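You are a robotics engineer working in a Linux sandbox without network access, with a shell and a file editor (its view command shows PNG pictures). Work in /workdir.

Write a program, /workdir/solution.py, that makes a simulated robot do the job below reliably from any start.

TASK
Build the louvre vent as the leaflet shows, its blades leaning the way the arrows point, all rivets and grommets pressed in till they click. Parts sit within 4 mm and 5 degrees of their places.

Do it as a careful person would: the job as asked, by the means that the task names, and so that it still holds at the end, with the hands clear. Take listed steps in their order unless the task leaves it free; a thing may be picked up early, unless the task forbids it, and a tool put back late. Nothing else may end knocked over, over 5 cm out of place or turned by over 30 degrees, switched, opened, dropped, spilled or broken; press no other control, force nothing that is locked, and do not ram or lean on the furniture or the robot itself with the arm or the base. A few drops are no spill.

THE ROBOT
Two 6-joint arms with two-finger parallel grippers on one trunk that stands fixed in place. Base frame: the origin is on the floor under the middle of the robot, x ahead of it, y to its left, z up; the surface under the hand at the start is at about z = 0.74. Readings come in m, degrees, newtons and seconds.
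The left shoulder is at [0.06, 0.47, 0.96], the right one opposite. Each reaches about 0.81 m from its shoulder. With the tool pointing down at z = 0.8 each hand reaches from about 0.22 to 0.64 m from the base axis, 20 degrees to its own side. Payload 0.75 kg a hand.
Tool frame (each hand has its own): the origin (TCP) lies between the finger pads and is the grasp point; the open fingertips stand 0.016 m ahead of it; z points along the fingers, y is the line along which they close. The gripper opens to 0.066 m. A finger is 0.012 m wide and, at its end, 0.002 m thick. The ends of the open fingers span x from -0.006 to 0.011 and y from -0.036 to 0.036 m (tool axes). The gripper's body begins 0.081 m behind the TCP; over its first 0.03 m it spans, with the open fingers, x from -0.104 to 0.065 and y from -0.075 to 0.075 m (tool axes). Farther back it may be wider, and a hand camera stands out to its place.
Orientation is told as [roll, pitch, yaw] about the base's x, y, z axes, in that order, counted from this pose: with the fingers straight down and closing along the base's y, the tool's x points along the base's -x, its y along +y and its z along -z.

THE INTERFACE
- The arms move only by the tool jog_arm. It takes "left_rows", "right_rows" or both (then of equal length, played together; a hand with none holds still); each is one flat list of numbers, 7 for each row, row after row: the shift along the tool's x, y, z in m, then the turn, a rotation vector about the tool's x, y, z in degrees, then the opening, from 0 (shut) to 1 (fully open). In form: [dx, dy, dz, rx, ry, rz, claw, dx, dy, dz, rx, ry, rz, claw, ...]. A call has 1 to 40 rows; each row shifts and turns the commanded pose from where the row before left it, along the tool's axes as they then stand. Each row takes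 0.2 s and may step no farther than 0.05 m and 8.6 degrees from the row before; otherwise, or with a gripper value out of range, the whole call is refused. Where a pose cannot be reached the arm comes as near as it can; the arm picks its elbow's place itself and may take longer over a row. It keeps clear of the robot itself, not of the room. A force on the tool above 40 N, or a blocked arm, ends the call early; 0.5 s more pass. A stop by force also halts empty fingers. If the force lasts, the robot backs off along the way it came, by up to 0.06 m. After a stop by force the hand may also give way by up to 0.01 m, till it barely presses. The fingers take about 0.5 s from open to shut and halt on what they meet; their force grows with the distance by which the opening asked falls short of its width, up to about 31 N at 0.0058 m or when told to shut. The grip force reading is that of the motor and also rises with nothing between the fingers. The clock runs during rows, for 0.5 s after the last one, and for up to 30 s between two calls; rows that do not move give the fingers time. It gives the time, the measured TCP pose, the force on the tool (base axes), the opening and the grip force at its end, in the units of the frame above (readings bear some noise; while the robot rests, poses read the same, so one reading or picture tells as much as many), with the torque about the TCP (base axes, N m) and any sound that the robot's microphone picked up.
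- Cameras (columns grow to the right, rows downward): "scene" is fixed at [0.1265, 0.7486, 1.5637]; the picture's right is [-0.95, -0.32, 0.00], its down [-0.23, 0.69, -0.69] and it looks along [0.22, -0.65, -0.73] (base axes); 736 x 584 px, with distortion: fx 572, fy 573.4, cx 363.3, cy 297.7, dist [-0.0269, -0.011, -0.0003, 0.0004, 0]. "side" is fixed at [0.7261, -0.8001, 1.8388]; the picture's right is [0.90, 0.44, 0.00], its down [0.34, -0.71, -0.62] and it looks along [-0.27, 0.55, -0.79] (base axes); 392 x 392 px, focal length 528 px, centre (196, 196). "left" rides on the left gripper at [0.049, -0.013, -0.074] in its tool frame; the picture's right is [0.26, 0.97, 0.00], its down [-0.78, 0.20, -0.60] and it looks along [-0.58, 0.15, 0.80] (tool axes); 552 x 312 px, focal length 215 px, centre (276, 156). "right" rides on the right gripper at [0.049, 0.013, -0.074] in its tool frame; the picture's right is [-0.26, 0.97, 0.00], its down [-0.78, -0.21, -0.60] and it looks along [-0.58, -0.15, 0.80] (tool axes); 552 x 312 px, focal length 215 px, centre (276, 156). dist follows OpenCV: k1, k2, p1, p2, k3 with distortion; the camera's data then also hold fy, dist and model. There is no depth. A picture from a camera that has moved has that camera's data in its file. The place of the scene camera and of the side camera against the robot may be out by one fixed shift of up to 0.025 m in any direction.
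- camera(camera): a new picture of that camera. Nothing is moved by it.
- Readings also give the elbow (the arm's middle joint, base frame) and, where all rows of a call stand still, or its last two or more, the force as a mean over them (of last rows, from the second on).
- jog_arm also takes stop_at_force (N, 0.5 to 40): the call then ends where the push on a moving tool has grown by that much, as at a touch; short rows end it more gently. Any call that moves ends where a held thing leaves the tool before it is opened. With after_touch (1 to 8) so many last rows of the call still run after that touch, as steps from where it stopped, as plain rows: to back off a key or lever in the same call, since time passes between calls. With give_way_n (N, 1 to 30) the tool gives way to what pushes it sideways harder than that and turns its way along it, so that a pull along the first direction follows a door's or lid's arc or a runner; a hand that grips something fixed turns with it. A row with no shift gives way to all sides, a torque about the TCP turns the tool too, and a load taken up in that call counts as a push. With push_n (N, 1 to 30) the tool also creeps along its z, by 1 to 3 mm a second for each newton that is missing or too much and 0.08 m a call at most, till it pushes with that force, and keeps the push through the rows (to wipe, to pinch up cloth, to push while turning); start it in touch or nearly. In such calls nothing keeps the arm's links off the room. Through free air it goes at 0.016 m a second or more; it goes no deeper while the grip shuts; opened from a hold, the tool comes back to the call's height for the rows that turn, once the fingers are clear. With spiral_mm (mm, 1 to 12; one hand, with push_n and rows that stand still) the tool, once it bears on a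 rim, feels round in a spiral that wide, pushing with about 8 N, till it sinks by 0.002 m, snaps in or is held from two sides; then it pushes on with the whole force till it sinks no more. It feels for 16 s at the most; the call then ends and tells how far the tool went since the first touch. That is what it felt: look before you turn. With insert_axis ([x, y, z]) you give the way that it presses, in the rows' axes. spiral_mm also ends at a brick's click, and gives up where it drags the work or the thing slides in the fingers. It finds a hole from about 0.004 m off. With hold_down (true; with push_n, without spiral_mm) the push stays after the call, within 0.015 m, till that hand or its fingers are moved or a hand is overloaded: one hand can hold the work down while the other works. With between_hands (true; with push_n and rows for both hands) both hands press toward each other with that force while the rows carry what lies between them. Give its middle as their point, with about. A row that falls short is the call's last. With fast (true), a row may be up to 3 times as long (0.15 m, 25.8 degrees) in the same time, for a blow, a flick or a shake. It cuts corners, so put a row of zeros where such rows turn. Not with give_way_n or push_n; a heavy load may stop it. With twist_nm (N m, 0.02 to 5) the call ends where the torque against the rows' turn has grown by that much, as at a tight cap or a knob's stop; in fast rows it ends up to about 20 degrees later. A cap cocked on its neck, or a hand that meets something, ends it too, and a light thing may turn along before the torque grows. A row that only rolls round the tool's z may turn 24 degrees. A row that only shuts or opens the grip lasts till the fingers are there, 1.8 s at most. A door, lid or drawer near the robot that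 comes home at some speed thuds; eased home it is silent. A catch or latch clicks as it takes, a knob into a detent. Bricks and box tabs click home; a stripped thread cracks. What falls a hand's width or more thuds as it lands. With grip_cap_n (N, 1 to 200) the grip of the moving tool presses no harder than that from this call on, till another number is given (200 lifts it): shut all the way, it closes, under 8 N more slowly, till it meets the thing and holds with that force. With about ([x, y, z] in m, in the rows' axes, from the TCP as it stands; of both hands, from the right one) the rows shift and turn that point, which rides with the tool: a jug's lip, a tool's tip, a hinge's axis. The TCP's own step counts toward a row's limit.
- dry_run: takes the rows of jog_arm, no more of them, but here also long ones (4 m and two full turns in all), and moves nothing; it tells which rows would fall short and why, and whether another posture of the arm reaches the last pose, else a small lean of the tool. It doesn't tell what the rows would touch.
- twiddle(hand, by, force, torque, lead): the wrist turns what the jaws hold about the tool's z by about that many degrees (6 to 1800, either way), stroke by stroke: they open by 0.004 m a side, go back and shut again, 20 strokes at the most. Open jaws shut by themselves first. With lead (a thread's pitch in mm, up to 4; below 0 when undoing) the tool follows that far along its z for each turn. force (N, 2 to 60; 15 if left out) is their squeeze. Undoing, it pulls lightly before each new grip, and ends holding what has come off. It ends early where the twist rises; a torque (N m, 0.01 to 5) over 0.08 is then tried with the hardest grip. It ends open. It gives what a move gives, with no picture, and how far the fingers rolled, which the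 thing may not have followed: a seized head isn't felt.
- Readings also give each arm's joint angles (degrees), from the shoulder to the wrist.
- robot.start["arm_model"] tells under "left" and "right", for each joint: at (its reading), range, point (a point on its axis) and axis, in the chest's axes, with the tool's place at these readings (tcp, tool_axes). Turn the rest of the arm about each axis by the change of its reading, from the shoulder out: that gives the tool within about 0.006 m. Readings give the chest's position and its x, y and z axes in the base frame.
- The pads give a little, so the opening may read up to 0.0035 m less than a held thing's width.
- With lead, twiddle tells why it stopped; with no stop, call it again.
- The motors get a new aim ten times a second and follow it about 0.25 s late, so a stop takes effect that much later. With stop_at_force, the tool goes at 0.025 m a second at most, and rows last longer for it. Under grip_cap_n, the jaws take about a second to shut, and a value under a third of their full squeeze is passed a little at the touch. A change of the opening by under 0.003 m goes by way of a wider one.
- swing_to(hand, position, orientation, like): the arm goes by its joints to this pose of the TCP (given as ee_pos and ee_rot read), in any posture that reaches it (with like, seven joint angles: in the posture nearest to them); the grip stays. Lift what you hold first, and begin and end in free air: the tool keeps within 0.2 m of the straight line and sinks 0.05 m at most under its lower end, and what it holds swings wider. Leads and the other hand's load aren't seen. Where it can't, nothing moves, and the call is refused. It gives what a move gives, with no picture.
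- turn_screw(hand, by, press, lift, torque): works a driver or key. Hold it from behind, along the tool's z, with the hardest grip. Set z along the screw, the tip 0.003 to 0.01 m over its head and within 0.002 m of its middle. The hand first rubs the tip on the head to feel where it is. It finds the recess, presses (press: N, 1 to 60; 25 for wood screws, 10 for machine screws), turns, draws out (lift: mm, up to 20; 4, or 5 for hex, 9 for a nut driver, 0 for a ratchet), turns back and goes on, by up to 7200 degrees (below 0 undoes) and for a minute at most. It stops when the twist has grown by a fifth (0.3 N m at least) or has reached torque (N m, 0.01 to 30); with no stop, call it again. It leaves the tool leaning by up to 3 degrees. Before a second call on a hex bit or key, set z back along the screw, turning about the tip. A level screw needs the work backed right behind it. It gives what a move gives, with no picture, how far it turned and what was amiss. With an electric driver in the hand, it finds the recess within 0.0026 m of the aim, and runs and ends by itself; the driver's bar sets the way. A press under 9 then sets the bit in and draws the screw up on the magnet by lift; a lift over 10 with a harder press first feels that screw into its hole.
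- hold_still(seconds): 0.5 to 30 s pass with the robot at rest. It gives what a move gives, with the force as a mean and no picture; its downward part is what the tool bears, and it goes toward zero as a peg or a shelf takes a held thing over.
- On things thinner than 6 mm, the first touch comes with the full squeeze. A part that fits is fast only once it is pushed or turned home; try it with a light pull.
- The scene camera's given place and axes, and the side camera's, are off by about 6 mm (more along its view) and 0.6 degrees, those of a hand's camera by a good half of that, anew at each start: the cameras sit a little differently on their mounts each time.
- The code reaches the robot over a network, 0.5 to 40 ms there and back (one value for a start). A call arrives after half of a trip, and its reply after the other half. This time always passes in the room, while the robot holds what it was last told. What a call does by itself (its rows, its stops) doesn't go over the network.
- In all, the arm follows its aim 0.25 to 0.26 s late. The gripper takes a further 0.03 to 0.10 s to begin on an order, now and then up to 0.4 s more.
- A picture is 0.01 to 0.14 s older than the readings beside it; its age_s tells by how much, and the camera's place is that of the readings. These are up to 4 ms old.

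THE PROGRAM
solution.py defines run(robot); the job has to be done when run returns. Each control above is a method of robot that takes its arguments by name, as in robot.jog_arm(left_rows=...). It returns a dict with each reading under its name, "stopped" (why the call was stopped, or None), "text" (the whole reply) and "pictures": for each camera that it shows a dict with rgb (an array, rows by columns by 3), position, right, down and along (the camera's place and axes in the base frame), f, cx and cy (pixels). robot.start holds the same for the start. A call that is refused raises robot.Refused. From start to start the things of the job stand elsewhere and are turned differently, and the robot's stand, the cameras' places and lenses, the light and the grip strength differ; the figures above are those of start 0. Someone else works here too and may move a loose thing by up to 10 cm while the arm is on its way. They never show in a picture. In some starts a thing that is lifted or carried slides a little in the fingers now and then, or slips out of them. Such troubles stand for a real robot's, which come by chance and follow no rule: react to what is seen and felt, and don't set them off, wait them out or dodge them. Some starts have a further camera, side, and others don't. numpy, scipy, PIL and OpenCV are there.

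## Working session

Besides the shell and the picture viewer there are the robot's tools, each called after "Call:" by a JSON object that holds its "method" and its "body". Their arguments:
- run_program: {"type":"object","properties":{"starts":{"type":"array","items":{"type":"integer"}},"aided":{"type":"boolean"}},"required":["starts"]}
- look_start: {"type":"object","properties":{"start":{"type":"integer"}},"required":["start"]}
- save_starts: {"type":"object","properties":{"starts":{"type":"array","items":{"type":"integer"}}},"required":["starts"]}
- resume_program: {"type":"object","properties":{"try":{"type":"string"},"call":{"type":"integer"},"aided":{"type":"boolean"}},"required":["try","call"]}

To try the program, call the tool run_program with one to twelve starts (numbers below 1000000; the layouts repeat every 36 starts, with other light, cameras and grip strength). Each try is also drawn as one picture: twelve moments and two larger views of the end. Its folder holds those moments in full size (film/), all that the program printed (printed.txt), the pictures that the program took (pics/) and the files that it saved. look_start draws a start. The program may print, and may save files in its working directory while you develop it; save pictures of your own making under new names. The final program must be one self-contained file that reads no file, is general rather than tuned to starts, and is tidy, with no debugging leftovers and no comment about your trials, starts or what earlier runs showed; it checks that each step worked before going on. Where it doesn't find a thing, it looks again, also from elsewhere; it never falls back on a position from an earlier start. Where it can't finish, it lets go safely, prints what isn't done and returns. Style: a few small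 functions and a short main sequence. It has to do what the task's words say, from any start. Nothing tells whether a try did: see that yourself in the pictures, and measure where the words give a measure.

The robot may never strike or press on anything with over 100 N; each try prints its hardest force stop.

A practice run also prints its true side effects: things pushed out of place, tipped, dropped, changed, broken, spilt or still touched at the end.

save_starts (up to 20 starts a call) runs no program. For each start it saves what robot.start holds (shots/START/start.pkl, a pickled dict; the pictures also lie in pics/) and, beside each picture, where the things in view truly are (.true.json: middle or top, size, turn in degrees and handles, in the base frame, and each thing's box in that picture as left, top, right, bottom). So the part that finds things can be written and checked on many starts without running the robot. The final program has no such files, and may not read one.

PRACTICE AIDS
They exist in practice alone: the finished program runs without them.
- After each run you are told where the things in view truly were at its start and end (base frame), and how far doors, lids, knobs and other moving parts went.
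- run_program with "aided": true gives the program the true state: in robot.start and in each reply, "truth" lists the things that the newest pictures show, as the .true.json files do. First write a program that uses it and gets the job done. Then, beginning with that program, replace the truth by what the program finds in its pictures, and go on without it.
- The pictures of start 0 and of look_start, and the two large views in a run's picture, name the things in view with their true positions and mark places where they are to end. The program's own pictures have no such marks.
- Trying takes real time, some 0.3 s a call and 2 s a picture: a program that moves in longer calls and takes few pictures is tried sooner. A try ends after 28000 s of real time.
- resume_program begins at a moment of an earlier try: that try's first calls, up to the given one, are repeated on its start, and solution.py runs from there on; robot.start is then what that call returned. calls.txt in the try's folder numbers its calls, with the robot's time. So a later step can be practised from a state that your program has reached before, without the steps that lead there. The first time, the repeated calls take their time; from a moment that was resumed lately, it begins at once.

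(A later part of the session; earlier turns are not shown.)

Call:
{"method": "run_program", "body": {"starts": [193,194,195,196,197,198,199,200,201,202,203,204]}}

```text
start 193: the program ran to its end; ended at 1356 s after 879 calls; force stops 0; side effects: none; picture: runs/021_start193/film.png
truly, at the start (base frame, m): insect screen middle [0.567, -0.315, 0.761], turned -90.0 degrees; slotted blade comb middle [0.37, -0.03, 0.775], turned 0.0 degrees; slotted blade comb middle [0.315, -0.03, 0.775], turned 0.0 degrees; louvre blade middle [0.305, -0.315, 0.775], turned -90.0 degrees; louvre blade middle [0.336, -0.315, 0.775], turned -90.0 degrees; louvre blade middle [0.367, -0.315, 0.775], turned -90.0 degrees; louvre blade middle [0.398, -0.315, 0.775], turned -90.0 degrees; louvre blade middle [0.429, -0.315, 0.775], turned -90.0 degrees; louvre blade middle [0.46, -0.315, 0.775], turned -90.0 degrees; face frame middle [0.551, 0.304, 0.769], turned -90.0 degrees; push rivet middle [0.498, 0.181, 0.763], turned 93.0 degrees; rubber grommet middle [0.32, 0.325, 0.768], turned -90.0 degrees; push rivet middle [0.443, 0.133, 0.763], turned 94.0 degrees; rubber grommet middle [0.32, 0.27, 0.768], turned -90.0 degrees; push rivet middle [0.354, 0.434, 0.747], turned 2.0 degrees; rubber grommet middle [0.32, 0.215, 0.768], turned -90.0 degrees
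truly, at the end (base frame, m): insect screen middle [0.533, -0.025, 0.771], turned -90.0 degrees; slotted blade comb middle [0.53, -0.112, 0.789], turned -91.0 degrees; slotted blade comb middle [0.532, 0.06, 0.789], turned -91.0 degrees; louvre blade middle [0.54, -0.026, 0.804], turned -91.0 degrees; louvre blade middle [0.564, -0.026, 0.804], turned -91.0 degrees; louvre blade middle [0.588, -0.027, 0.804], turned -91.0 degrees; louvre blade middle [0.468, -0.024, 0.804], turned -91.0 degrees; louvre blade middle [0.492, -0.024, 0.804], turned -91.0 degrees; louvre blade middle [0.516, -0.025, 0.804], turned -91.0 degrees; face frame middle [0.531, -0.025, 0.823], turned -91.0 degrees; push rivet middle [0.625, -0.089, 0.816], turned 78.0 degrees; rubber grommet middle [0.478, 0.097, 0.764], turned -76.0 degrees; push rivet middle [0.627, 0.035, 0.816], turned 41.0 degrees; rubber grommet middle [0.588, 0.096, 0.764], turned -46.0 degrees; push rivet middle [0.439, 0.037, 0.816], turned -64.0 degrees; rubber grommet middle [0.476, -0.147, 0.764], turned -104.0 degrees
calls 879 pics 314 sim 1355.9 cpu 126

start 194: the program ran to its end; ended at 1307 s after 877 calls; force stops 0; side effects: none; picture: runs/021_start194/film.png
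truly, at the start (base frame, m): insect screen middle [0.567, -0.315, 0.761], turned -90.0 degrees; slotted blade comb middle [0.37, -0.03, 0.775], turned 0.0 degrees; slotted blade comb middle [0.315, -0.03, 0.775], turned 0.0 degrees; louvre blade middle [0.305, -0.315, 0.775], turned -90.0 degrees; louvre blade middle [0.336, -0.315, 0.775], turned -90.0 degrees; louvre blade middle [0.367, -0.315, 0.775], turned -90.0 degrees; louvre blade middle [0.398, -0.315, 0.775], turned -90.0 degrees; louvre blade middle [0.429, -0.315, 0.775], turned -90.0 degrees; louvre blade middle [0.46, -0.315, 0.775], turned -90.0 degrees; face frame middle [0.513, 0.343, 0.77], turned -4.0 degrees; push rivet middle [0.274, 0.283, 0.751], turned -179.0 degrees; rubber grommet middle [0.32, 0.325, 0.768], turned -90.0 degrees; push rivet middle [0.381, 0.415, 0.751], turned -21.0 degrees; rubber grommet middle [0.32, 0.27, 0.768], turned -90.0 degrees; push rivet middle [0.505, 0.158, 0.763], turned 162.0 degrees; rubber grommet middle [0.32, 0.215, 0.768], turned -90.0 degrees
truly, at the end (base frame, m): insect screen middle [0.53, -0.025, 0.771], turned -89.0 degrees; slotted blade comb middle [0.531, -0.111, 0.789], turned -89.0 degrees; slotted blade comb middle [0.529, 0.061, 0.789], turned -89.0 degrees; louvre blade middle [0.539, -0.026, 0.804], turned -89.0 degrees; louvre blade middle [0.563, -0.026, 0.804], turned -89.0 degrees; louvre blade middle [0.587, -0.025, 0.804], turned -89.0 degrees; louvre blade middle [0.467, -0.026, 0.804], turned -89.0 degrees; louvre blade middle [0.491, -0.027, 0.804], turned -89.0 degrees; louvre blade middle [0.515, -0.026, 0.804], turned -89.0 degrees; face frame middle [0.53, -0.025, 0.823], turned -89.0 degrees; push rivet middle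 [0.435, 0.035, 0.816], turned 150.0 degrees; rubber grommet middle [0.473, 0.095, 0.764], turned -74.0 degrees; push rivet middle [0.437, -0.089, 0.816], turned -64.0 degrees; rubber grommet middle [0.583, 0.097, 0.764], turned -43.0 degrees; push rivet middle [0.623, 0.038, 0.816], turned -151.0 degrees; rubber grommet middle [0.477, -0.149, 0.764], turned -91.0 degrees
calls 877 pics 310 sim 1307.3 cpu 86

start 195: the program ran to its end; ended at 1364 s after 939 calls; force stops 0; side effects: none; picture: runs/021_start195/film.png
truly, at the start (base frame, m): insect screen middle [0.567, -0.315, 0.761], turned -90.0 degrees; slotted blade comb middle [0.37, -0.03, 0.775], turned 0.0 degrees; slotted blade comb middle [0.315, -0.03, 0.775], turned 0.0 degrees; louvre blade middle [0.305, -0.315, 0.775], turned -90.0 degrees; louvre blade middle [0.336, -0.315, 0.775], turned -90.0 degrees; louvre blade middle [0.367, -0.315, 0.775], turned -90.0 degrees; louvre blade middle [0.398, -0.315, 0.775], turned -90.0 degrees; louvre blade middle [0.429, -0.315, 0.775], turned -90.0 degrees; louvre blade middle [0.46, -0.315, 0.775], turned -90.0 degrees; face frame middle [0.535, 0.255, 0.77], turned -90.0 degrees; push rivet middle [0.363, 0.115, 0.763], turned -44.0 degrees; rubber grommet middle [0.32, 0.325, 0.768], turned -90.0 degrees; push rivet middle [0.425, 0.398, 0.751], turned 91.0 degrees; rubber grommet middle [0.32, 0.27, 0.768], turned -90.0 degrees; push rivet middle [0.325, 0.117, 0.763], turned -30.0 degrees; rubber grommet middle [0.32, 0.215, 0.768], turned -90.0 degrees
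truly, at the end (base frame, m): insect screen middle [0.521, -0.028, 0.771], turned -88.0 degrees; slotted blade comb middle [0.523, -0.114, 0.789], turned -88.0 degrees; slotted blade comb middle [0.518, 0.058, 0.789], turned -88.0 degrees; louvre blade middle [0.529, -0.029, 0.804], turned -88.0 degrees; louvre blade middle [0.553, -0.028, 0.804], turned -88.0 degrees; louvre blade middle [0.577, -0.027, 0.804], turned -88.0 degrees; louvre blade middle [0.457, -0.03, 0.804], turned -88.0 degrees; louvre blade middle [0.481, -0.031, 0.804], turned -88.0 degrees; louvre blade middle [0.505, -0.03, 0.804], turned -88.0 degrees; face frame middle [0.52, -0.029, 0.823], turned -88.0 degrees; push rivet middle [0.425, 0.03, 0.816], turned 5.0 degrees; rubber grommet middle [0.462, 0.092, 0.764], turned -60.0 degrees; push rivet middle [0.429, -0.094, 0.816], turned 0.0 degrees; rubber grommet middle [0.572, 0.095, 0.764], turned -43.0 degrees; push rivet middle [0.613, 0.037, 0.816], turned -70.0 degrees; rubber grommet middle [0.47, -0.152, 0.764], turned -59.0 degrees
calls 939 pics 322 sim 1363.8 cpu 88

start 196: the program ran to its end; ended at 1297 s after 885 calls; force stops 0; side effects: none; picture: runs/021_start196/film.png
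truly, at the start (base frame, m): insect screen middle [0.617, -0.315, 0.761], turned -90.0 degrees; slotted blade comb middle [0.42, -0.03, 0.775], turned 0.0 degrees; slotted blade comb middle [0.365, -0.03, 0.775], turned 0.0 degrees; louvre blade middle [0.355, -0.315, 0.775], turned -90.0 degrees; louvre blade middle [0.386, -0.315, 0.775], turned -90.0 degrees; louvre blade middle [0.417, -0.315, 0.775], turned -90.0 degrees; louvre blade middle [0.448, -0.315, 0.775], turned -90.0 degrees; louvre blade middle [0.479, -0.315, 0.775], turned -90.0 degrees; louvre blade middle [0.51, -0.315, 0.775], turned -90.0 degrees; face frame middle [0.585, 0.255, 0.77], turned -90.0 degrees; push rivet middle [0.366, 0.125, 0.763], turned 44.0 degrees; rubber grommet middle [0.37, 0.325, 0.768], turned -90.0 degrees; push rivet middle [0.496, 0.381, 0.751], turned 63.0 degrees; rubber grommet middle [0.37, 0.27, 0.768], turned -90.0 degrees; push rivet middle [0.447, 0.101, 0.763], turned -99.0 degrees; rubber grommet middle [0.37, 0.215, 0.768], turned -90.0 degrees
truly, at the end (base frame, m): insect screen middle [0.569, -0.028, 0.771], turned -90.0 degrees; slotted blade comb middle [0.568, -0.114, 0.789], turned -90.0 degrees; slotted blade comb middle [0.568, 0.059, 0.789], turned -90.0 degrees; louvre blade middle [0.577, -0.029, 0.804], turned -90.0 degrees; louvre blade middle [0.601, -0.028, 0.804], turned -90.0 degrees; louvre blade middle [0.625, -0.028, 0.804], turned -90.0 degrees; louvre blade middle [0.505, -0.029, 0.804], turned -90.0 degrees; louvre blade middle [0.529, -0.029, 0.804], turned -90.0 degrees; louvre blade middle [0.553, -0.029, 0.804], turned -90.0 degrees; face frame middle [0.568, -0.027, 0.823], turned -90.0 degrees; push rivet middle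 [0.663, -0.089, 0.816], turned 29.0 degrees; rubber grommet middle [0.513, 0.094, 0.764], turned -62.0 degrees; push rivet middle [0.663, 0.035, 0.816], turned 92.0 degrees; rubber grommet middle [0.623, 0.095, 0.764], turned -59.0 degrees; push rivet middle [0.475, 0.034, 0.816], turned -36.0 degrees; push rivet middle [0.475, -0.09, 0.816], turned 18.0 degrees
calls 885 pics 309 sim 1297.2 cpu 85

start 197: the program ran to its end; ended at 1293 s after 890 calls; force stops 0; side effects: none; picture: runs/021_start197/film.png
truly, at the start (base frame, m): insect screen middle [0.617, -0.265, 0.761], turned -90.0 degrees; slotted blade comb middle [0.42, 0.02, 0.775], turned 0.0 degrees; slotted blade comb middle [0.365, 0.02, 0.775], turned 0.0 degrees; louvre blade middle [0.355, -0.265, 0.775], turned -90.0 degrees; louvre blade middle [0.386, -0.265, 0.775], turned -90.0 degrees; louvre blade middle [0.417, -0.265, 0.775], turned -90.0 degrees; louvre blade middle [0.448, -0.265, 0.775], turned -90.0 degrees; louvre blade middle [0.479, -0.265, 0.775], turned -90.0 degrees; louvre blade middle [0.51, -0.265, 0.775], turned -90.0 degrees; face frame middle [0.585, 0.305, 0.77], turned -90.0 degrees; push rivet middle [0.475, 0.432, 0.751], turned 129.0 degrees; rubber grommet middle [0.37, 0.375, 0.768], turned -90.0 degrees; push rivet middle [0.419, 0.416, 0.763], turned 155.0 degrees; rubber grommet middle [0.37, 0.32, 0.768], turned -90.0 degrees; push rivet middle [0.325, 0.26, 0.751], turned -89.0 degrees; rubber grommet middle [0.37, 0.265, 0.768], turned -90.0 degrees
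truly, at the end (base frame, m): insect screen middle [0.576, 0.025, 0.771], turned -90.0 degrees; slotted blade comb middle [0.576, -0.06, 0.789], turned -90.0 degrees; slotted blade comb middle [0.576, 0.112, 0.789], turned -90.0 degrees; louvre blade middle [0.585, 0.026, 0.804], turned -90.0 degrees; louvre blade middle [0.609, 0.025, 0.804], turned -90.0 degrees; louvre blade middle [0.633, 0.026, 0.804], turned -90.0 degrees; louvre blade middle [0.513, 0.027, 0.804], turned -90.0 degrees; louvre blade middle [0.537, 0.026, 0.804], turned -90.0 degrees; louvre blade middle [0.561, 0.025, 0.804], turned -90.0 degrees; face frame middle [0.576, 0.027, 0.823], turned -90.0 degrees; push rivet middle [0.483, -0.036, 0.816], turned 119.0 degrees; rubber grommet middle [0.522, 0.148, 0.764], turned -19.0 degrees; push rivet middle [0.671, 0.088, 0.816], turned -178.0 degrees; rubber grommet middle [0.632, 0.148, 0.764], turned -58.0 degrees; push rivet middle [0.671, -0.036, 0.816], turned -9.0 degrees; push rivet middle [0.483, 0.088, 0.816], turned 129.0 degrees
calls 890 pics 314 sim 1293.3 cpu 85

start 198: the program ran to its end; ended at 1921 s after 1134 calls; force stops 0; side effects: none; picture: runs/021_start198/film.png
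truly, at the start (base frame, m): insect screen middle [0.567, -0.315, 0.761], turned -90.0 degrees; slotted blade comb middle [0.37, -0.03, 0.775], turned 0.0 degrees; slotted blade comb middle [0.315, -0.03, 0.775], turned 0.0 degrees; louvre blade middle [0.305, -0.315, 0.775], turned -90.0 degrees; louvre blade middle [0.336, -0.315, 0.775], turned -90.0 degrees; louvre blade middle [0.367, -0.315, 0.775], turned -90.0 degrees; louvre blade middle [0.398, -0.315, 0.775], turned -90.0 degrees; louvre blade middle [0.429, -0.315, 0.775], turned -90.0 degrees; louvre blade middle [0.46, -0.315, 0.775], turned -90.0 degrees; face frame middle [0.535, 0.255, 0.77], turned -90.0 degrees; push rivet middle [0.403, 0.352, 0.763], turned 150.0 degrees; rubber grommet middle [0.32, 0.325, 0.768], turned -90.0 degrees; push rivet middle [0.282, 0.094, 0.763], turned 26.0 degrees; rubber grommet middle [0.32, 0.27, 0.768], turned -90.0 degrees; push rivet middle [0.353, 0.367, 0.763], turned -163.0 degrees; rubber grommet middle [0.32, 0.215, 0.768], turned -90.0 degrees
truly, at the end (base frame, m): insect screen middle [0.532, -0.026, 0.771], turned -88.0 degrees; slotted blade comb middle [0.534, -0.113, 0.789], turned -88.0 degrees; slotted blade comb middle [0.528, 0.059, 0.789], turned -88.0 degrees; louvre blade middle [0.54, -0.027, 0.804], turned -88.0 degrees; louvre blade middle [0.564, -0.025, 0.804], turned -88.0 degrees; louvre blade middle [0.588, -0.025, 0.804], turned -88.0 degrees; louvre blade middle [0.468, -0.03, 0.804], turned -88.0 degrees; louvre blade middle [0.492, -0.03, 0.804], turned -88.0 degrees; louvre blade middle [0.516, -0.029, 0.804], turned -88.0 degrees; face frame middle [0.531, -0.026, 0.823], turned -88.0 degrees; push rivet middle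 [0.374, 0.269, 0.765], turned 121.0 degrees; rubber grommet middle [0.473, 0.093, 0.764], turned -73.0 degrees; push rivet middle [0.604, -0.089, 0.799], turned -162.0 degrees; rubber grommet middle [0.583, 0.096, 0.764], turned -42.0 degrees; push rivet middle [0.375, 0.214, 0.765], turned 151.0 degrees; rubber grommet middle [0.48, -0.151, 0.764], turned -99.0 degrees
the rivet does not click; that was attempt 1
the rivet was not found; that was attempt 2
the rivet was not found; that was attempt 3
the rivet was not found; that was attempt 4
the rivet was not found; that was attempt 5
the rivet was not found; that was attempt 6
the rivet was not found; that was attempt 7
Not done, because the rivet was not found: fit rivets
calls 1134 pics 439 sim 1920.8 cpu 146

start 199: the program ran to its end; ended at 1608 s after 1017 calls; force stops 0; side effects: none; picture: runs/021_start199/film.png
truly, at the start (base frame, m): insect screen middle [0.617, -0.415, 0.761], turned -90.0 degrees; slotted blade comb middle [0.42, -0.13, 0.775], turned 0.0 degrees; slotted blade comb middle [0.365, -0.13, 0.775], turned 0.0 degrees; louvre blade middle [0.355, -0.415, 0.775], turned -90.0 degrees; louvre blade middle [0.386, -0.415, 0.775], turned -90.0 degrees; louvre blade middle [0.417, -0.415, 0.775], turned -90.0 degrees; louvre blade middle [0.448, -0.415, 0.775], turned -90.0 degrees; louvre blade middle [0.479, -0.415, 0.775], turned -90.0 degrees; louvre blade middle [0.51, -0.415, 0.775], turned -90.0 degrees; face frame middle [0.58, 0.252, 0.77], turned 112.0 degrees; push rivet middle [0.36, -0.008, 0.763], turned -56.0 degrees; rubber grommet middle [0.37, 0.225, 0.768], turned -90.0 degrees; push rivet middle [0.61, 0.079, 0.763], turned -91.0 degrees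; rubber grommet middle [0.37, 0.17, 0.768], turned -90.0 degrees; push rivet middle [0.647, 0.085, 0.763], turned -145.0 degrees; rubber grommet middle [0.37, 0.115, 0.768], turned -90.0 degrees
truly, at the end (base frame, m): insect screen middle [0.539, -0.137, 0.771], turned -90.0 degrees; slotted blade comb middle [0.537, -0.223, 0.789], turned -90.0 degrees; slotted blade comb middle [0.537, -0.051, 0.789], turned -90.0 degrees; louvre blade middle [0.546, -0.137, 0.804], turned 90.0 degrees; louvre blade middle [0.57, -0.137, 0.804], turned -90.0 degrees; louvre blade middle [0.594, -0.137, 0.804], turned -90.0 degrees; louvre blade middle [0.474, -0.138, 0.804], turned -90.0 degrees; louvre blade middle [0.498, -0.138, 0.804], turned -90.0 degrees; louvre blade middle [0.522, -0.138, 0.804], turned -90.0 degrees; face frame middle [0.538, -0.136, 0.823], turned -90.0 degrees; push rivet middle [0.632, -0.075, 0.816], turned -24.0 degrees; rubber grommet middle [0.483, -0.015, 0.764], turned -40.0 degrees; push rivet middle [0.444, -0.199, 0.816], turned -82.0 degrees; rubber grommet middle [0.593, -0.015, 0.764], turned -1.0 degrees; push rivet middle [0.632, -0.199, 0.816], turned -72.0 degrees; rubber grommet middle [0.483, -0.259, 0.764], turned -104.0 degrees
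the rivet is not where it was; that was attempt 1
the rivet is not where it was; that was attempt 1
calls 1017 pics 351 sim 1608.4 cpu 122

start 200: the program ran to its end; ended at 1422 s after 926 calls; force stops 0; side effects: none; picture: runs/021_start200/film.png
truly, at the start (base frame, m): insect screen middle [0.567, -0.315, 0.761], turned -90.0 degrees; slotted blade comb middle [0.37, -0.03, 0.775], turned 0.0 degrees; slotted blade comb middle [0.315, -0.03, 0.775], turned 0.0 degrees; louvre blade middle [0.305, -0.315, 0.775], turned -90.0 degrees; louvre blade middle [0.336, -0.315, 0.775], turned -90.0 degrees; louvre blade middle [0.367, -0.315, 0.775], turned -90.0 degrees; louvre blade middle [0.398, -0.315, 0.775], turned -90.0 degrees; louvre blade middle [0.429, -0.315, 0.775], turned -90.0 degrees; louvre blade middle [0.46, -0.315, 0.775], turned -90.0 degrees; face frame middle [0.528, 0.296, 0.77], turned 71.0 degrees; push rivet middle [0.282, 0.389, 0.751], turned 102.0 degrees; rubber grommet middle [0.32, 0.325, 0.768], turned -90.0 degrees; push rivet middle [0.281, 0.271, 0.763], turned 29.0 degrees; rubber grommet middle [0.32, 0.27, 0.768], turned -90.0 degrees; push rivet middle [0.518, 0.13, 0.763], turned 110.0 degrees; rubber grommet middle [0.32, 0.215, 0.768], turned -90.0 degrees
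truly, at the end (base frame, m): insect screen middle [0.532, -0.031, 0.771], turned -90.0 degrees; slotted blade comb middle [0.531, -0.116, 0.789], turned -90.0 degrees; slotted blade comb middle [0.53, 0.056, 0.789], turned -90.0 degrees; louvre blade middle [0.539, -0.03, 0.804], turned -90.0 degrees; louvre blade middle [0.563, -0.03, 0.804], turned -90.0 degrees; louvre blade middle [0.587, -0.03, 0.804], turned -90.0 degrees; louvre blade middle [0.467, -0.031, 0.804], turned -90.0 degrees; louvre blade middle [0.491, -0.03, 0.804], turned -90.0 degrees; louvre blade middle [0.515, -0.029, 0.804], turned -90.0 degrees; face frame middle [0.531, -0.03, 0.823], turned -90.0 degrees; push rivet middle [0.625, 0.033, 0.816], turned 111.0 degrees; rubber grommet middle [0.476, 0.093, 0.764], turned -75.0 degrees; push rivet middle [0.626, -0.091, 0.816], turned 29.0 degrees; rubber grommet middle [0.586, 0.093, 0.764], turned -60.0 degrees; push rivet middle [0.437, 0.032, 0.816], turned 139.0 degrees; rubber grommet middle [0.477, -0.151, 0.764], turned -92.0 degrees
calls 926 pics 322 sim 1421.6 cpu 126

start 201: the program ran to its end; ended at 1790 s after 1227 calls; force stops 0; side effects: none; picture: runs/021_start201/film.png
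truly, at the start (base frame, m): insect screen middle [0.567, -0.315, 0.761], turned -90.0 degrees; slotted blade comb middle [0.37, -0.03, 0.775], turned 0.0 degrees; slotted blade comb middle [0.315, -0.03, 0.775], turned 0.0 degrees; louvre blade middle [0.305, -0.315, 0.775], turned -90.0 degrees; louvre blade middle [0.336, -0.315, 0.775], turned -90.0 degrees; louvre blade middle [0.367, -0.315, 0.775], turned -90.0 degrees; louvre blade middle [0.398, -0.315, 0.775], turned -90.0 degrees; louvre blade middle [0.429, -0.315, 0.775], turned -90.0 degrees; louvre blade middle [0.46, -0.315, 0.775], turned -90.0 degrees; face frame middle [0.535, 0.255, 0.77], turned -90.0 degrees; push rivet middle [0.269, 0.321, 0.751], turned 38.0 degrees; rubber grommet middle [0.32, 0.325, 0.768], turned -90.0 degrees; push rivet middle [0.404, 0.316, 0.763], turned -77.0 degrees; rubber grommet middle [0.32, 0.27, 0.768], turned -90.0 degrees; push rivet middle [0.449, 0.377, 0.751], turned 97.0 degrees; rubber grommet middle [0.32, 0.215, 0.768], turned -90.0 degrees
truly, at the end (base frame, m): insect screen middle [0.526, -0.031, 0.771], turned -90.0 degrees; slotted blade comb middle [0.526, -0.116, 0.789], turned -90.0 degrees; slotted blade comb middle [0.525, 0.054, 0.789], turned -90.0 degrees; louvre blade middle [0.534, -0.032, 0.804], turned -90.0 degrees; louvre blade middle [0.558, -0.03, 0.804], turned -90.0 degrees; louvre blade middle [0.582, -0.031, 0.804], turned -90.0 degrees; louvre blade middle [0.462, -0.031, 0.804], turned -90.0 degrees; louvre blade middle [0.486, -0.032, 0.804], turned -90.0 degrees; louvre blade middle [0.51, -0.033, 0.804], turned -90.0 degrees; face frame middle [0.525, -0.031, 0.823], turned -90.0 degrees; push rivet middle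 [0.619, 0.03, 0.816], turned 157.0 degrees; rubber grommet middle [0.47, 0.09, 0.764], turned -75.0 degrees; push rivet middle [0.62, -0.094, 0.816], turned -139.0 degrees; rubber grommet middle [0.58, 0.09, 0.764], turned -45.0 degrees; push rivet middle [0.431, 0.03, 0.816], turned 33.0 degrees; rubber grommet middle [0.471, -0.154, 0.764], turned -102.0 degrees
the rivet does not go in; that was attempt 1
the rivet does not go in; that was attempt 2
the rivet does not go in; that was attempt 3
calls 1227 pics 401 sim 1789.9 cpu 138

start 202: the program ran to its end; ended at 1350 s after 902 calls; force stops 0; side effects: none; picture: runs/021_start202/film.png
truly, at the start (base frame, m): insect screen middle [0.562, -0.196, 0.761], turned -85.0 degrees; slotted blade comb middle [0.37, 0.07, 0.775], turned 0.0 degrees; slotted blade comb middle [0.315, 0.07, 0.775], turned 0.0 degrees; louvre blade middle [0.305, -0.215, 0.775], turned -90.0 degrees; louvre blade middle [0.336, -0.215, 0.775], turned -90.0 degrees; louvre blade middle [0.367, -0.215, 0.775], turned -90.0 degrees; louvre blade middle [0.398, -0.215, 0.775], turned -90.0 degrees; louvre blade middle [0.429, -0.215, 0.775], turned -90.0 degrees; louvre blade middle [0.46, -0.215, 0.775], turned -90.0 degrees; face frame middle [0.533, 0.439, 0.77], turned 29.0 degrees; push rivet middle [0.288, 0.476, 0.751], turned -90.0 degrees; rubber grommet middle [0.32, 0.425, 0.768], turned -90.0 degrees; push rivet middle [0.461, 0.236, 0.763], turned 102.0 degrees; rubber grommet middle [0.32, 0.37, 0.768], turned -90.0 degrees; push rivet middle [0.57, 0.266, 0.763], turned -172.0 degrees; rubber grommet middle [0.32, 0.315, 0.768], turned -90.0 degrees
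truly, at the end (base frame, m): insect screen middle [0.532, 0.076, 0.771], turned -89.0 degrees; slotted blade comb middle [0.534, -0.01, 0.789], turned -89.0 degrees; slotted blade comb middle [0.532, 0.162, 0.789], turned -89.0 degrees; louvre blade middle [0.542, 0.077, 0.804], turned -89.0 degrees; louvre blade middle [0.566, 0.076, 0.804], turned -89.0 degrees; louvre blade middle [0.59, 0.077, 0.804], turned -89.0 degrees; louvre blade middle [0.47, 0.075, 0.804], turned -89.0 degrees; louvre blade middle [0.494, 0.076, 0.804], turned -89.0 degrees; louvre blade middle [0.518, 0.076, 0.804], turned -89.0 degrees; face frame middle [0.533, 0.075, 0.823], turned -89.0 degrees; push rivet middle [0.44, 0.013, 0.816], turned -87.0 degrees; rubber grommet middle [0.477, 0.197, 0.764], turned 106.0 degrees; push rivet middle [0.628, 0.015, 0.816], turned 127.0 degrees; rubber grommet middle [0.587, 0.199, 0.764], turned -58.0 degrees; push rivet middle [0.626, 0.139, 0.816], turned 69.0 degrees; rubber grommet middle [0.48, -0.047, 0.764], turned -45.0 degrees
calls 902 pics 324 sim 1350.4 cpu 91

start 203: the program ran to its end; ended at 1354 s after 938 calls; force stops 0; side effects: none; picture: runs/021_start203/film.png
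truly, at the start (base frame, m): insect screen middle [0.617, -0.365, 0.761], turned -90.0 degrees; slotted blade comb middle [0.42, -0.08, 0.775], turned 0.0 degrees; slotted blade comb middle [0.365, -0.08, 0.775], turned 0.0 degrees; louvre blade middle [0.355, -0.365, 0.775], turned -90.0 degrees; louvre blade middle [0.386, -0.365, 0.775], turned -90.0 degrees; louvre blade middle [0.417, -0.365, 0.775], turned -90.0 degrees; louvre blade middle [0.448, -0.365, 0.775], turned -90.0 degrees; louvre blade middle [0.479, -0.365, 0.775], turned -90.0 degrees; louvre blade middle [0.51, -0.365, 0.775], turned -90.0 degrees; face frame middle [0.585, 0.205, 0.77], turned -90.0 degrees; push rivet middle [0.387, 0.038, 0.763], turned -103.0 degrees; rubber grommet middle [0.37, 0.275, 0.768], turned -90.0 degrees; push rivet middle [0.46, 0.356, 0.751], turned 85.0 degrees; rubber grommet middle [0.37, 0.22, 0.768], turned -90.0 degrees; push rivet middle [0.354, 0.326, 0.751], turned -103.0 degrees; rubber grommet middle [0.37, 0.165, 0.768], turned -90.0 degrees
truly, at the end (base frame, m): insect screen middle [0.569, -0.08, 0.771], turned -90.0 degrees; slotted blade comb middle [0.568, -0.166, 0.789], turned -90.0 degrees; slotted blade comb middle [0.569, 0.005, 0.789], turned -90.0 degrees; louvre blade middle [0.577, -0.08, 0.804], turned -90.0 degrees; louvre blade middle [0.601, -0.081, 0.804], turned -90.0 degrees; louvre blade middle [0.625, -0.079, 0.804], turned -90.0 degrees; louvre blade middle [0.505, -0.079, 0.804], turned -90.0 degrees; louvre blade middle [0.529, -0.081, 0.804], turned -90.0 degrees; louvre blade middle [0.553, -0.082, 0.804], turned -90.0 degrees; face frame middle [0.569, -0.081, 0.823], turned -90.0 degrees; push rivet middle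 [0.662, -0.018, 0.816], turned -159.0 degrees; rubber grommet middle [0.513, 0.041, 0.764], turned -75.0 degrees; push rivet middle [0.475, -0.143, 0.816], turned -22.0 degrees; rubber grommet middle [0.623, 0.042, 0.764], turned -45.0 degrees; push rivet middle [0.474, -0.019, 0.816], turned 147.0 degrees; push rivet middle [0.663, -0.142, 0.816], turned 87.0 degrees
calls 938 pics 319 sim 1353.9 cpu 86

start 204: the program ran to its end; ended at 1300 s after 883 calls; force stops 0; side effects: none; picture: runs/021_start204/film.png
truly, at the start (base frame, m): insect screen middle [0.567, -0.215, 0.761], turned -90.0 degrees; slotted blade comb middle [0.37, 0.07, 0.775], turned 0.0 degrees; slotted blade comb middle [0.315, 0.07, 0.775], turned 0.0 degrees; louvre blade middle [0.305, -0.215, 0.775], turned -90.0 degrees; louvre blade middle [0.336, -0.215, 0.775], turned -90.0 degrees; louvre blade middle [0.367, -0.215, 0.775], turned -90.0 degrees; louvre blade middle [0.398, -0.215, 0.775], turned -90.0 degrees; louvre blade middle [0.429, -0.215, 0.775], turned -90.0 degrees; louvre blade middle [0.46, -0.215, 0.775], turned -90.0 degrees; face frame middle [0.535, 0.355, 0.77], turned -90.0 degrees; push rivet middle [0.459, 0.486, 0.751], turned 63.0 degrees; rubber grommet middle [0.32, 0.425, 0.768], turned -90.0 degrees; push rivet middle [0.346, 0.46, 0.763], turned -19.0 degrees; rubber grommet middle [0.32, 0.37, 0.768], turned -90.0 degrees; push rivet middle [0.281, 0.23, 0.763], turned 26.0 degrees; rubber grommet middle [0.32, 0.315, 0.768], turned -90.0 degrees
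truly, at the end (base frame, m): insect screen middle [0.517, 0.079, 0.771], turned -89.0 degrees; slotted blade comb middle [0.519, -0.006, 0.789], turned -89.0 degrees; slotted blade comb middle [0.516, 0.166, 0.789], turned -89.0 degrees; louvre blade middle [0.526, 0.081, 0.804], turned -89.0 degrees; louvre blade middle [0.55, 0.08, 0.804], turned -89.0 degrees; louvre blade middle [0.574, 0.082, 0.804], turned -89.0 degrees; louvre blade middle [0.454, 0.079, 0.804], turned -89.0 degrees; louvre blade middle [0.478, 0.078, 0.804], turned -89.0 degrees; louvre blade middle [0.502, 0.08, 0.804], turned -89.0 degrees; face frame middle [0.517, 0.079, 0.823], turned -89.0 degrees; push rivet middle [0.425, 0.016, 0.816], turned 49.0 degrees; rubber grommet middle [0.46, 0.201, 0.764], turned -26.0 degrees; push rivet middle [0.613, 0.019, 0.816], turned 58.0 degrees; rubber grommet middle [0.57, 0.203, 0.764], turned 136.0 degrees; push rivet middle [0.61, 0.143, 0.816], turned 120.0 degrees; rubber grommet middle [0.465, -0.043, 0.764], turned -29.0 degrees
calls 883 pics 313 sim 1299.6 cpu 88
```

```bash
cd /workdir; ls; cat lg.sh; ls -d */ | head -50; wc -l src/*.py
```

```text
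P.pkl
arm0.py
att.py
ba0.pkl
ba0.py
ba1.py
blk.sh
body.py
build.py
cams34.pkl
cl.py
cp.py
crop.py
debug.py
dev.py
dims.py
drift.py
dv.py
e1.py
e2.py
e3.py
e4.py
ed.py
fake.py
fing.py
fr.py
fr2.py
fr3.py
fr4.py
fr5.py
geo.py
h1.py
h2.py
jq.py
kin.py
lg.sh
loc6.pkl
model0.py
mont.py
offl.py
pics
replay.py
runs
rw.py
sh.py
shots
show.py
snapid.py
solution.py
src
start0
summ.py
t.py
t1.py
t10.py
t11.py
t12.py
t13.py
t14.py
t15.py
t16.py
t17.py
t18.py
t19.py
t2.py
t20.py
t21.py
t22.py
t23.py
t24.py
t25.py
t26.py
t27.py
t28.py
t29.py
t3.py
t30.py
t31.py
t32.py
t33.py
t34.py
t35.py
t36.py
t37.py
t38.py
t39.py
t4.py
t5.py
t6.py
t7.py
t8.py
t9.py
tmp
tr.py
truth.py
v34
zm.py
zoom.py
#!/bin/bash
# lg.sh run [from-pattern] : short log
sed -n "/${2:-.}/,\$p" runs/$1/log.txt | grep -v -e "^    pic [0-9]* . [a-z]* q0.[5-9]" -e "^    best" -e "^seek \[" -e "^    pic .* comb q" -e "heard: snap$" -e "^next_leg" -e "^pull" -e odds -e "None stops so far" -e "^    pic .* \(all\|housing\|board\) q" | sed '/^Traceback/,$d; /File "/,$d' | sed 's/  */ /g; s/\[ /[/g; s/ \]/]/g; s/-0\. /0 /g; s/-0\.\]/0]/g; s/\. / /g; s/\.\]/]/g; s/\[call /[/; s/ -> / /; s/ ! call / !/; s/ waist.*//; s/ aside \[0 0\]//; s/ q \[.*//' | cut -c1-170
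pics/
runs/
shots/
src/
start0/
tmp/
v34/
   78 src/a_geom.py
  172 src/c_match.py
   86 src/d_kin.py
  135 src/e_shapes.py
  169 src/f_belief.py
  171 src/g_arm.py
  125 src/h_cell.py
  174 src/i_find.py
  395 src/j_hold.py
  114 src/k_main.py
 1619 total
```

```bash
cd /workdir; cat src/k_main.py
```

```text
# ---------------------------------------------------------------- the job

WORKING_DISTANCE = 0.463
CORNERS = ((1, -1), (-1, -1), (1, 1), (-1, 1))


def survey(cell):
    for arm in cell.arms:
        calibrate(arm)
    find_housing(cell, cell.table)
    orient(cell, cell.housing, (0, 118, FOOT))
    for arm in cell.arms:
        arm.travel(raised(cell.board.pose() @ hand_pose((-0.15, arm.side * 0.12, 0), -arm.side * 10, 15), 150))
        arm.look()
    insist(cell, find, cell.frame)


def gather_rivets(cell, effort):
    """Stands the loose rivets that take less than this effort in the plate's holes, where they ride safely with the board."""
    insist(cell, seek, *cell.rivets)
    for rivet in cell.rivets:
        seats = free(cell, rivet, holes(cell))
        stowed = any(np.linalg.norm((seat.pose() - rivet.pose())[:3, 3]) < 3 * MM for seat in seats)
        if not stowed and not rivet.lost() and next_move(cell, rivet, seats).cost < effort:
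            insist(cell, bring, rivet, seats)


def bring_kit_near(cell):
    """The housing's far side is out of reach, so the board is drawn towards the robot. A rivet behind it needs room for the hand."""
    def draw_to(distance):
        insist(cell, slide_board, lambda: shift(min(distance - cell.table.pose()[0, 3], 0)) @ cell.table.pose(), 9)

    gather_rivets(cell, 60)
    behind = any(rivet.carrier is cell.table and rivet.place.value[0, 3] > 0.1 and not rivet.lost() for rivet in cell.rivets)
    draw_to(WORKING_DISTANCE - 0.02 * behind)
    gather_rivets(cell, NEVER)
    draw_to(WORKING_DISTANCE)


def tilted(*steps):
    """Steps from shifts along x, y and z in mm and tilts about x and y in degrees."""
    return [at(x, y, z) @ spin(X, roll) @ spin(Y, pitch) for x, y, z, roll, pitch in steps]


def fit_grommets(cell):
    for grommet, (x, y) in zip(cell.grommets, CORNERS):
        insist(cell, bring, grommet, [Seat(cell.housing, at(x * 55, y * 122, FOOT), straight(9, 1), "snaps")])


def fit_screen(cell):
    """The screen goes in by a corner. Its near edge is laid against a wall and then against the ribs, and the far edge follows."""
    steps = tilted((3, 2.5, 71, 3, -8), (3, 2.5, 62.5, 3, -8), (3, -2, 62.5, 3, -8), (3, -2, 56, 0, -8), (3, 0, 48, 0, -8),
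                   (-2.5, 0, 48, 0, -8), (-2.5, 0, 36, 0, -8), (-2, 0, 24, 0, -8), (0, 0, 10, 0, 0), (0, 0, 1, 0, 0))
    insist(cell, bring, cell.screen, [Seat(cell.housing, at(0, 0, FOOT), steps, "watched")])


def fit_combs(cell):
    """A comb goes in clear of its wall, is laid against it and slides down behind the ribs."""
    for comb, side in zip(cell.combs, (-1, 1)):
        steps = [at(0, -side * inward, out) for out, inward in ((51.5, 2.5), (43, 2.5), (42, -0.5), (34, -0.5), (27, 0), (21.5, 0))]
        insist(cell, bring, comb, [Seat(cell.housing, at(0, side * 86, FOOT + 4.5) @ spin(Z, -90), steps, "watched")])
        cell.landmarks.append(comb)


def fit_blades(cell):
    """A blade's right end is led into its slot and laid against the wall. The left end follows, and then both slide down."""
    def ends_at(right, left, y):
        (x, z), (aside, up) = np.add(right, left) / 2, np.subtract(left, right) / 172 / DEG
        return at(x, y, z) @ spin(X, up) @ spin(Z, -aside)

    slant, high, over, mouth, inside = spin(Y, -SLOT_LEAN), (-19.4, 42), (-19.4, 33.5), (-19.2, 25), (-15.4, 20.5)
    steps = [ends_at(*step) for step in ((over, high, 3), (mouth, over, 3), (inside, over, 3), (inside, over, -1.5), (inside, mouth, -1.5))]
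    steps += straight(25, 19, 13, way=slant[:3, 2])
    for blade, slot in zip(cell.blades, (2, 1, 0, 5, 4, 3)):
        right, left = [comb.place.value[:3, 3] for comb in cell.combs]
        between = pose((left + right) * [0.5, 0, 0.5]) @ spin(Z, heading(left - right) - 90)
        insist(cell, bring, blade, [Seat(cell.housing, between @ at(-49 + 23.95 * slot, 0, 19.2) @ slant, steps, "watched")])


def fit_frame(cell):
    """The frame's skirt is hooked over one corner of the housing and drawn against both walls there, and then the frame is levelled."""
    steps = tilted((-2.5, -2.5, 23, 2.5, -3), (-2.5, -2.5, 13.8, 2.5, -3), (-2.5, 2, 13.8, 2.5, -3), (-2.5, 2, 8.5, 0, -3),
                   (2, 0.7, 8.5, 0, -3), (1.8, 0.3, 5, 0, 0), (0, 0, 4.5, 0, 0), (0, 0, 3, 0, 0))
    insist(cell, bring, cell.frame, [Seat(cell.housing, at(0, 0, FRAME_TOP - 12), steps, "watched")])
    cell.landmarks[2:] = [cell.frame]


def fit_rivets(cell):
    for rivet, (x, y) in zip(sorted(cell.rivets, key=lambda rivet: (rivet.lost(), rivet.pose()[1, 3])), CORNERS):
        insist(cell, bring, rivet, [Seat(cell.frame, at(x * 93.7, y * 61.7, 12), straight(15, 7.5, 4.5), "snaps")])


def clear_away(cell):
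    """Lets go of everything, returns the board to its place and draws the hands back."""
    clear_hands(cell)
    insist(cell, slide_board, cell.table.pose, 8)
    for arm in cell.arms:
        arm.park()


STEPS = [survey, bring_kit_near, fit_grommets, fit_screen, fit_combs, fit_blades, fit_frame, fit_rivets]


def run(robot):
    cell = Cell(robot)
    for steps in (STEPS, [clear_away]):
        for done, step in enumerate(steps):
            try:
                step(cell)
            except Trouble as trouble:
                print(f"Not done, because {trouble}:", ", ".join(left.__name__.replace("_", " ") for left in steps[done:]))
                break
```

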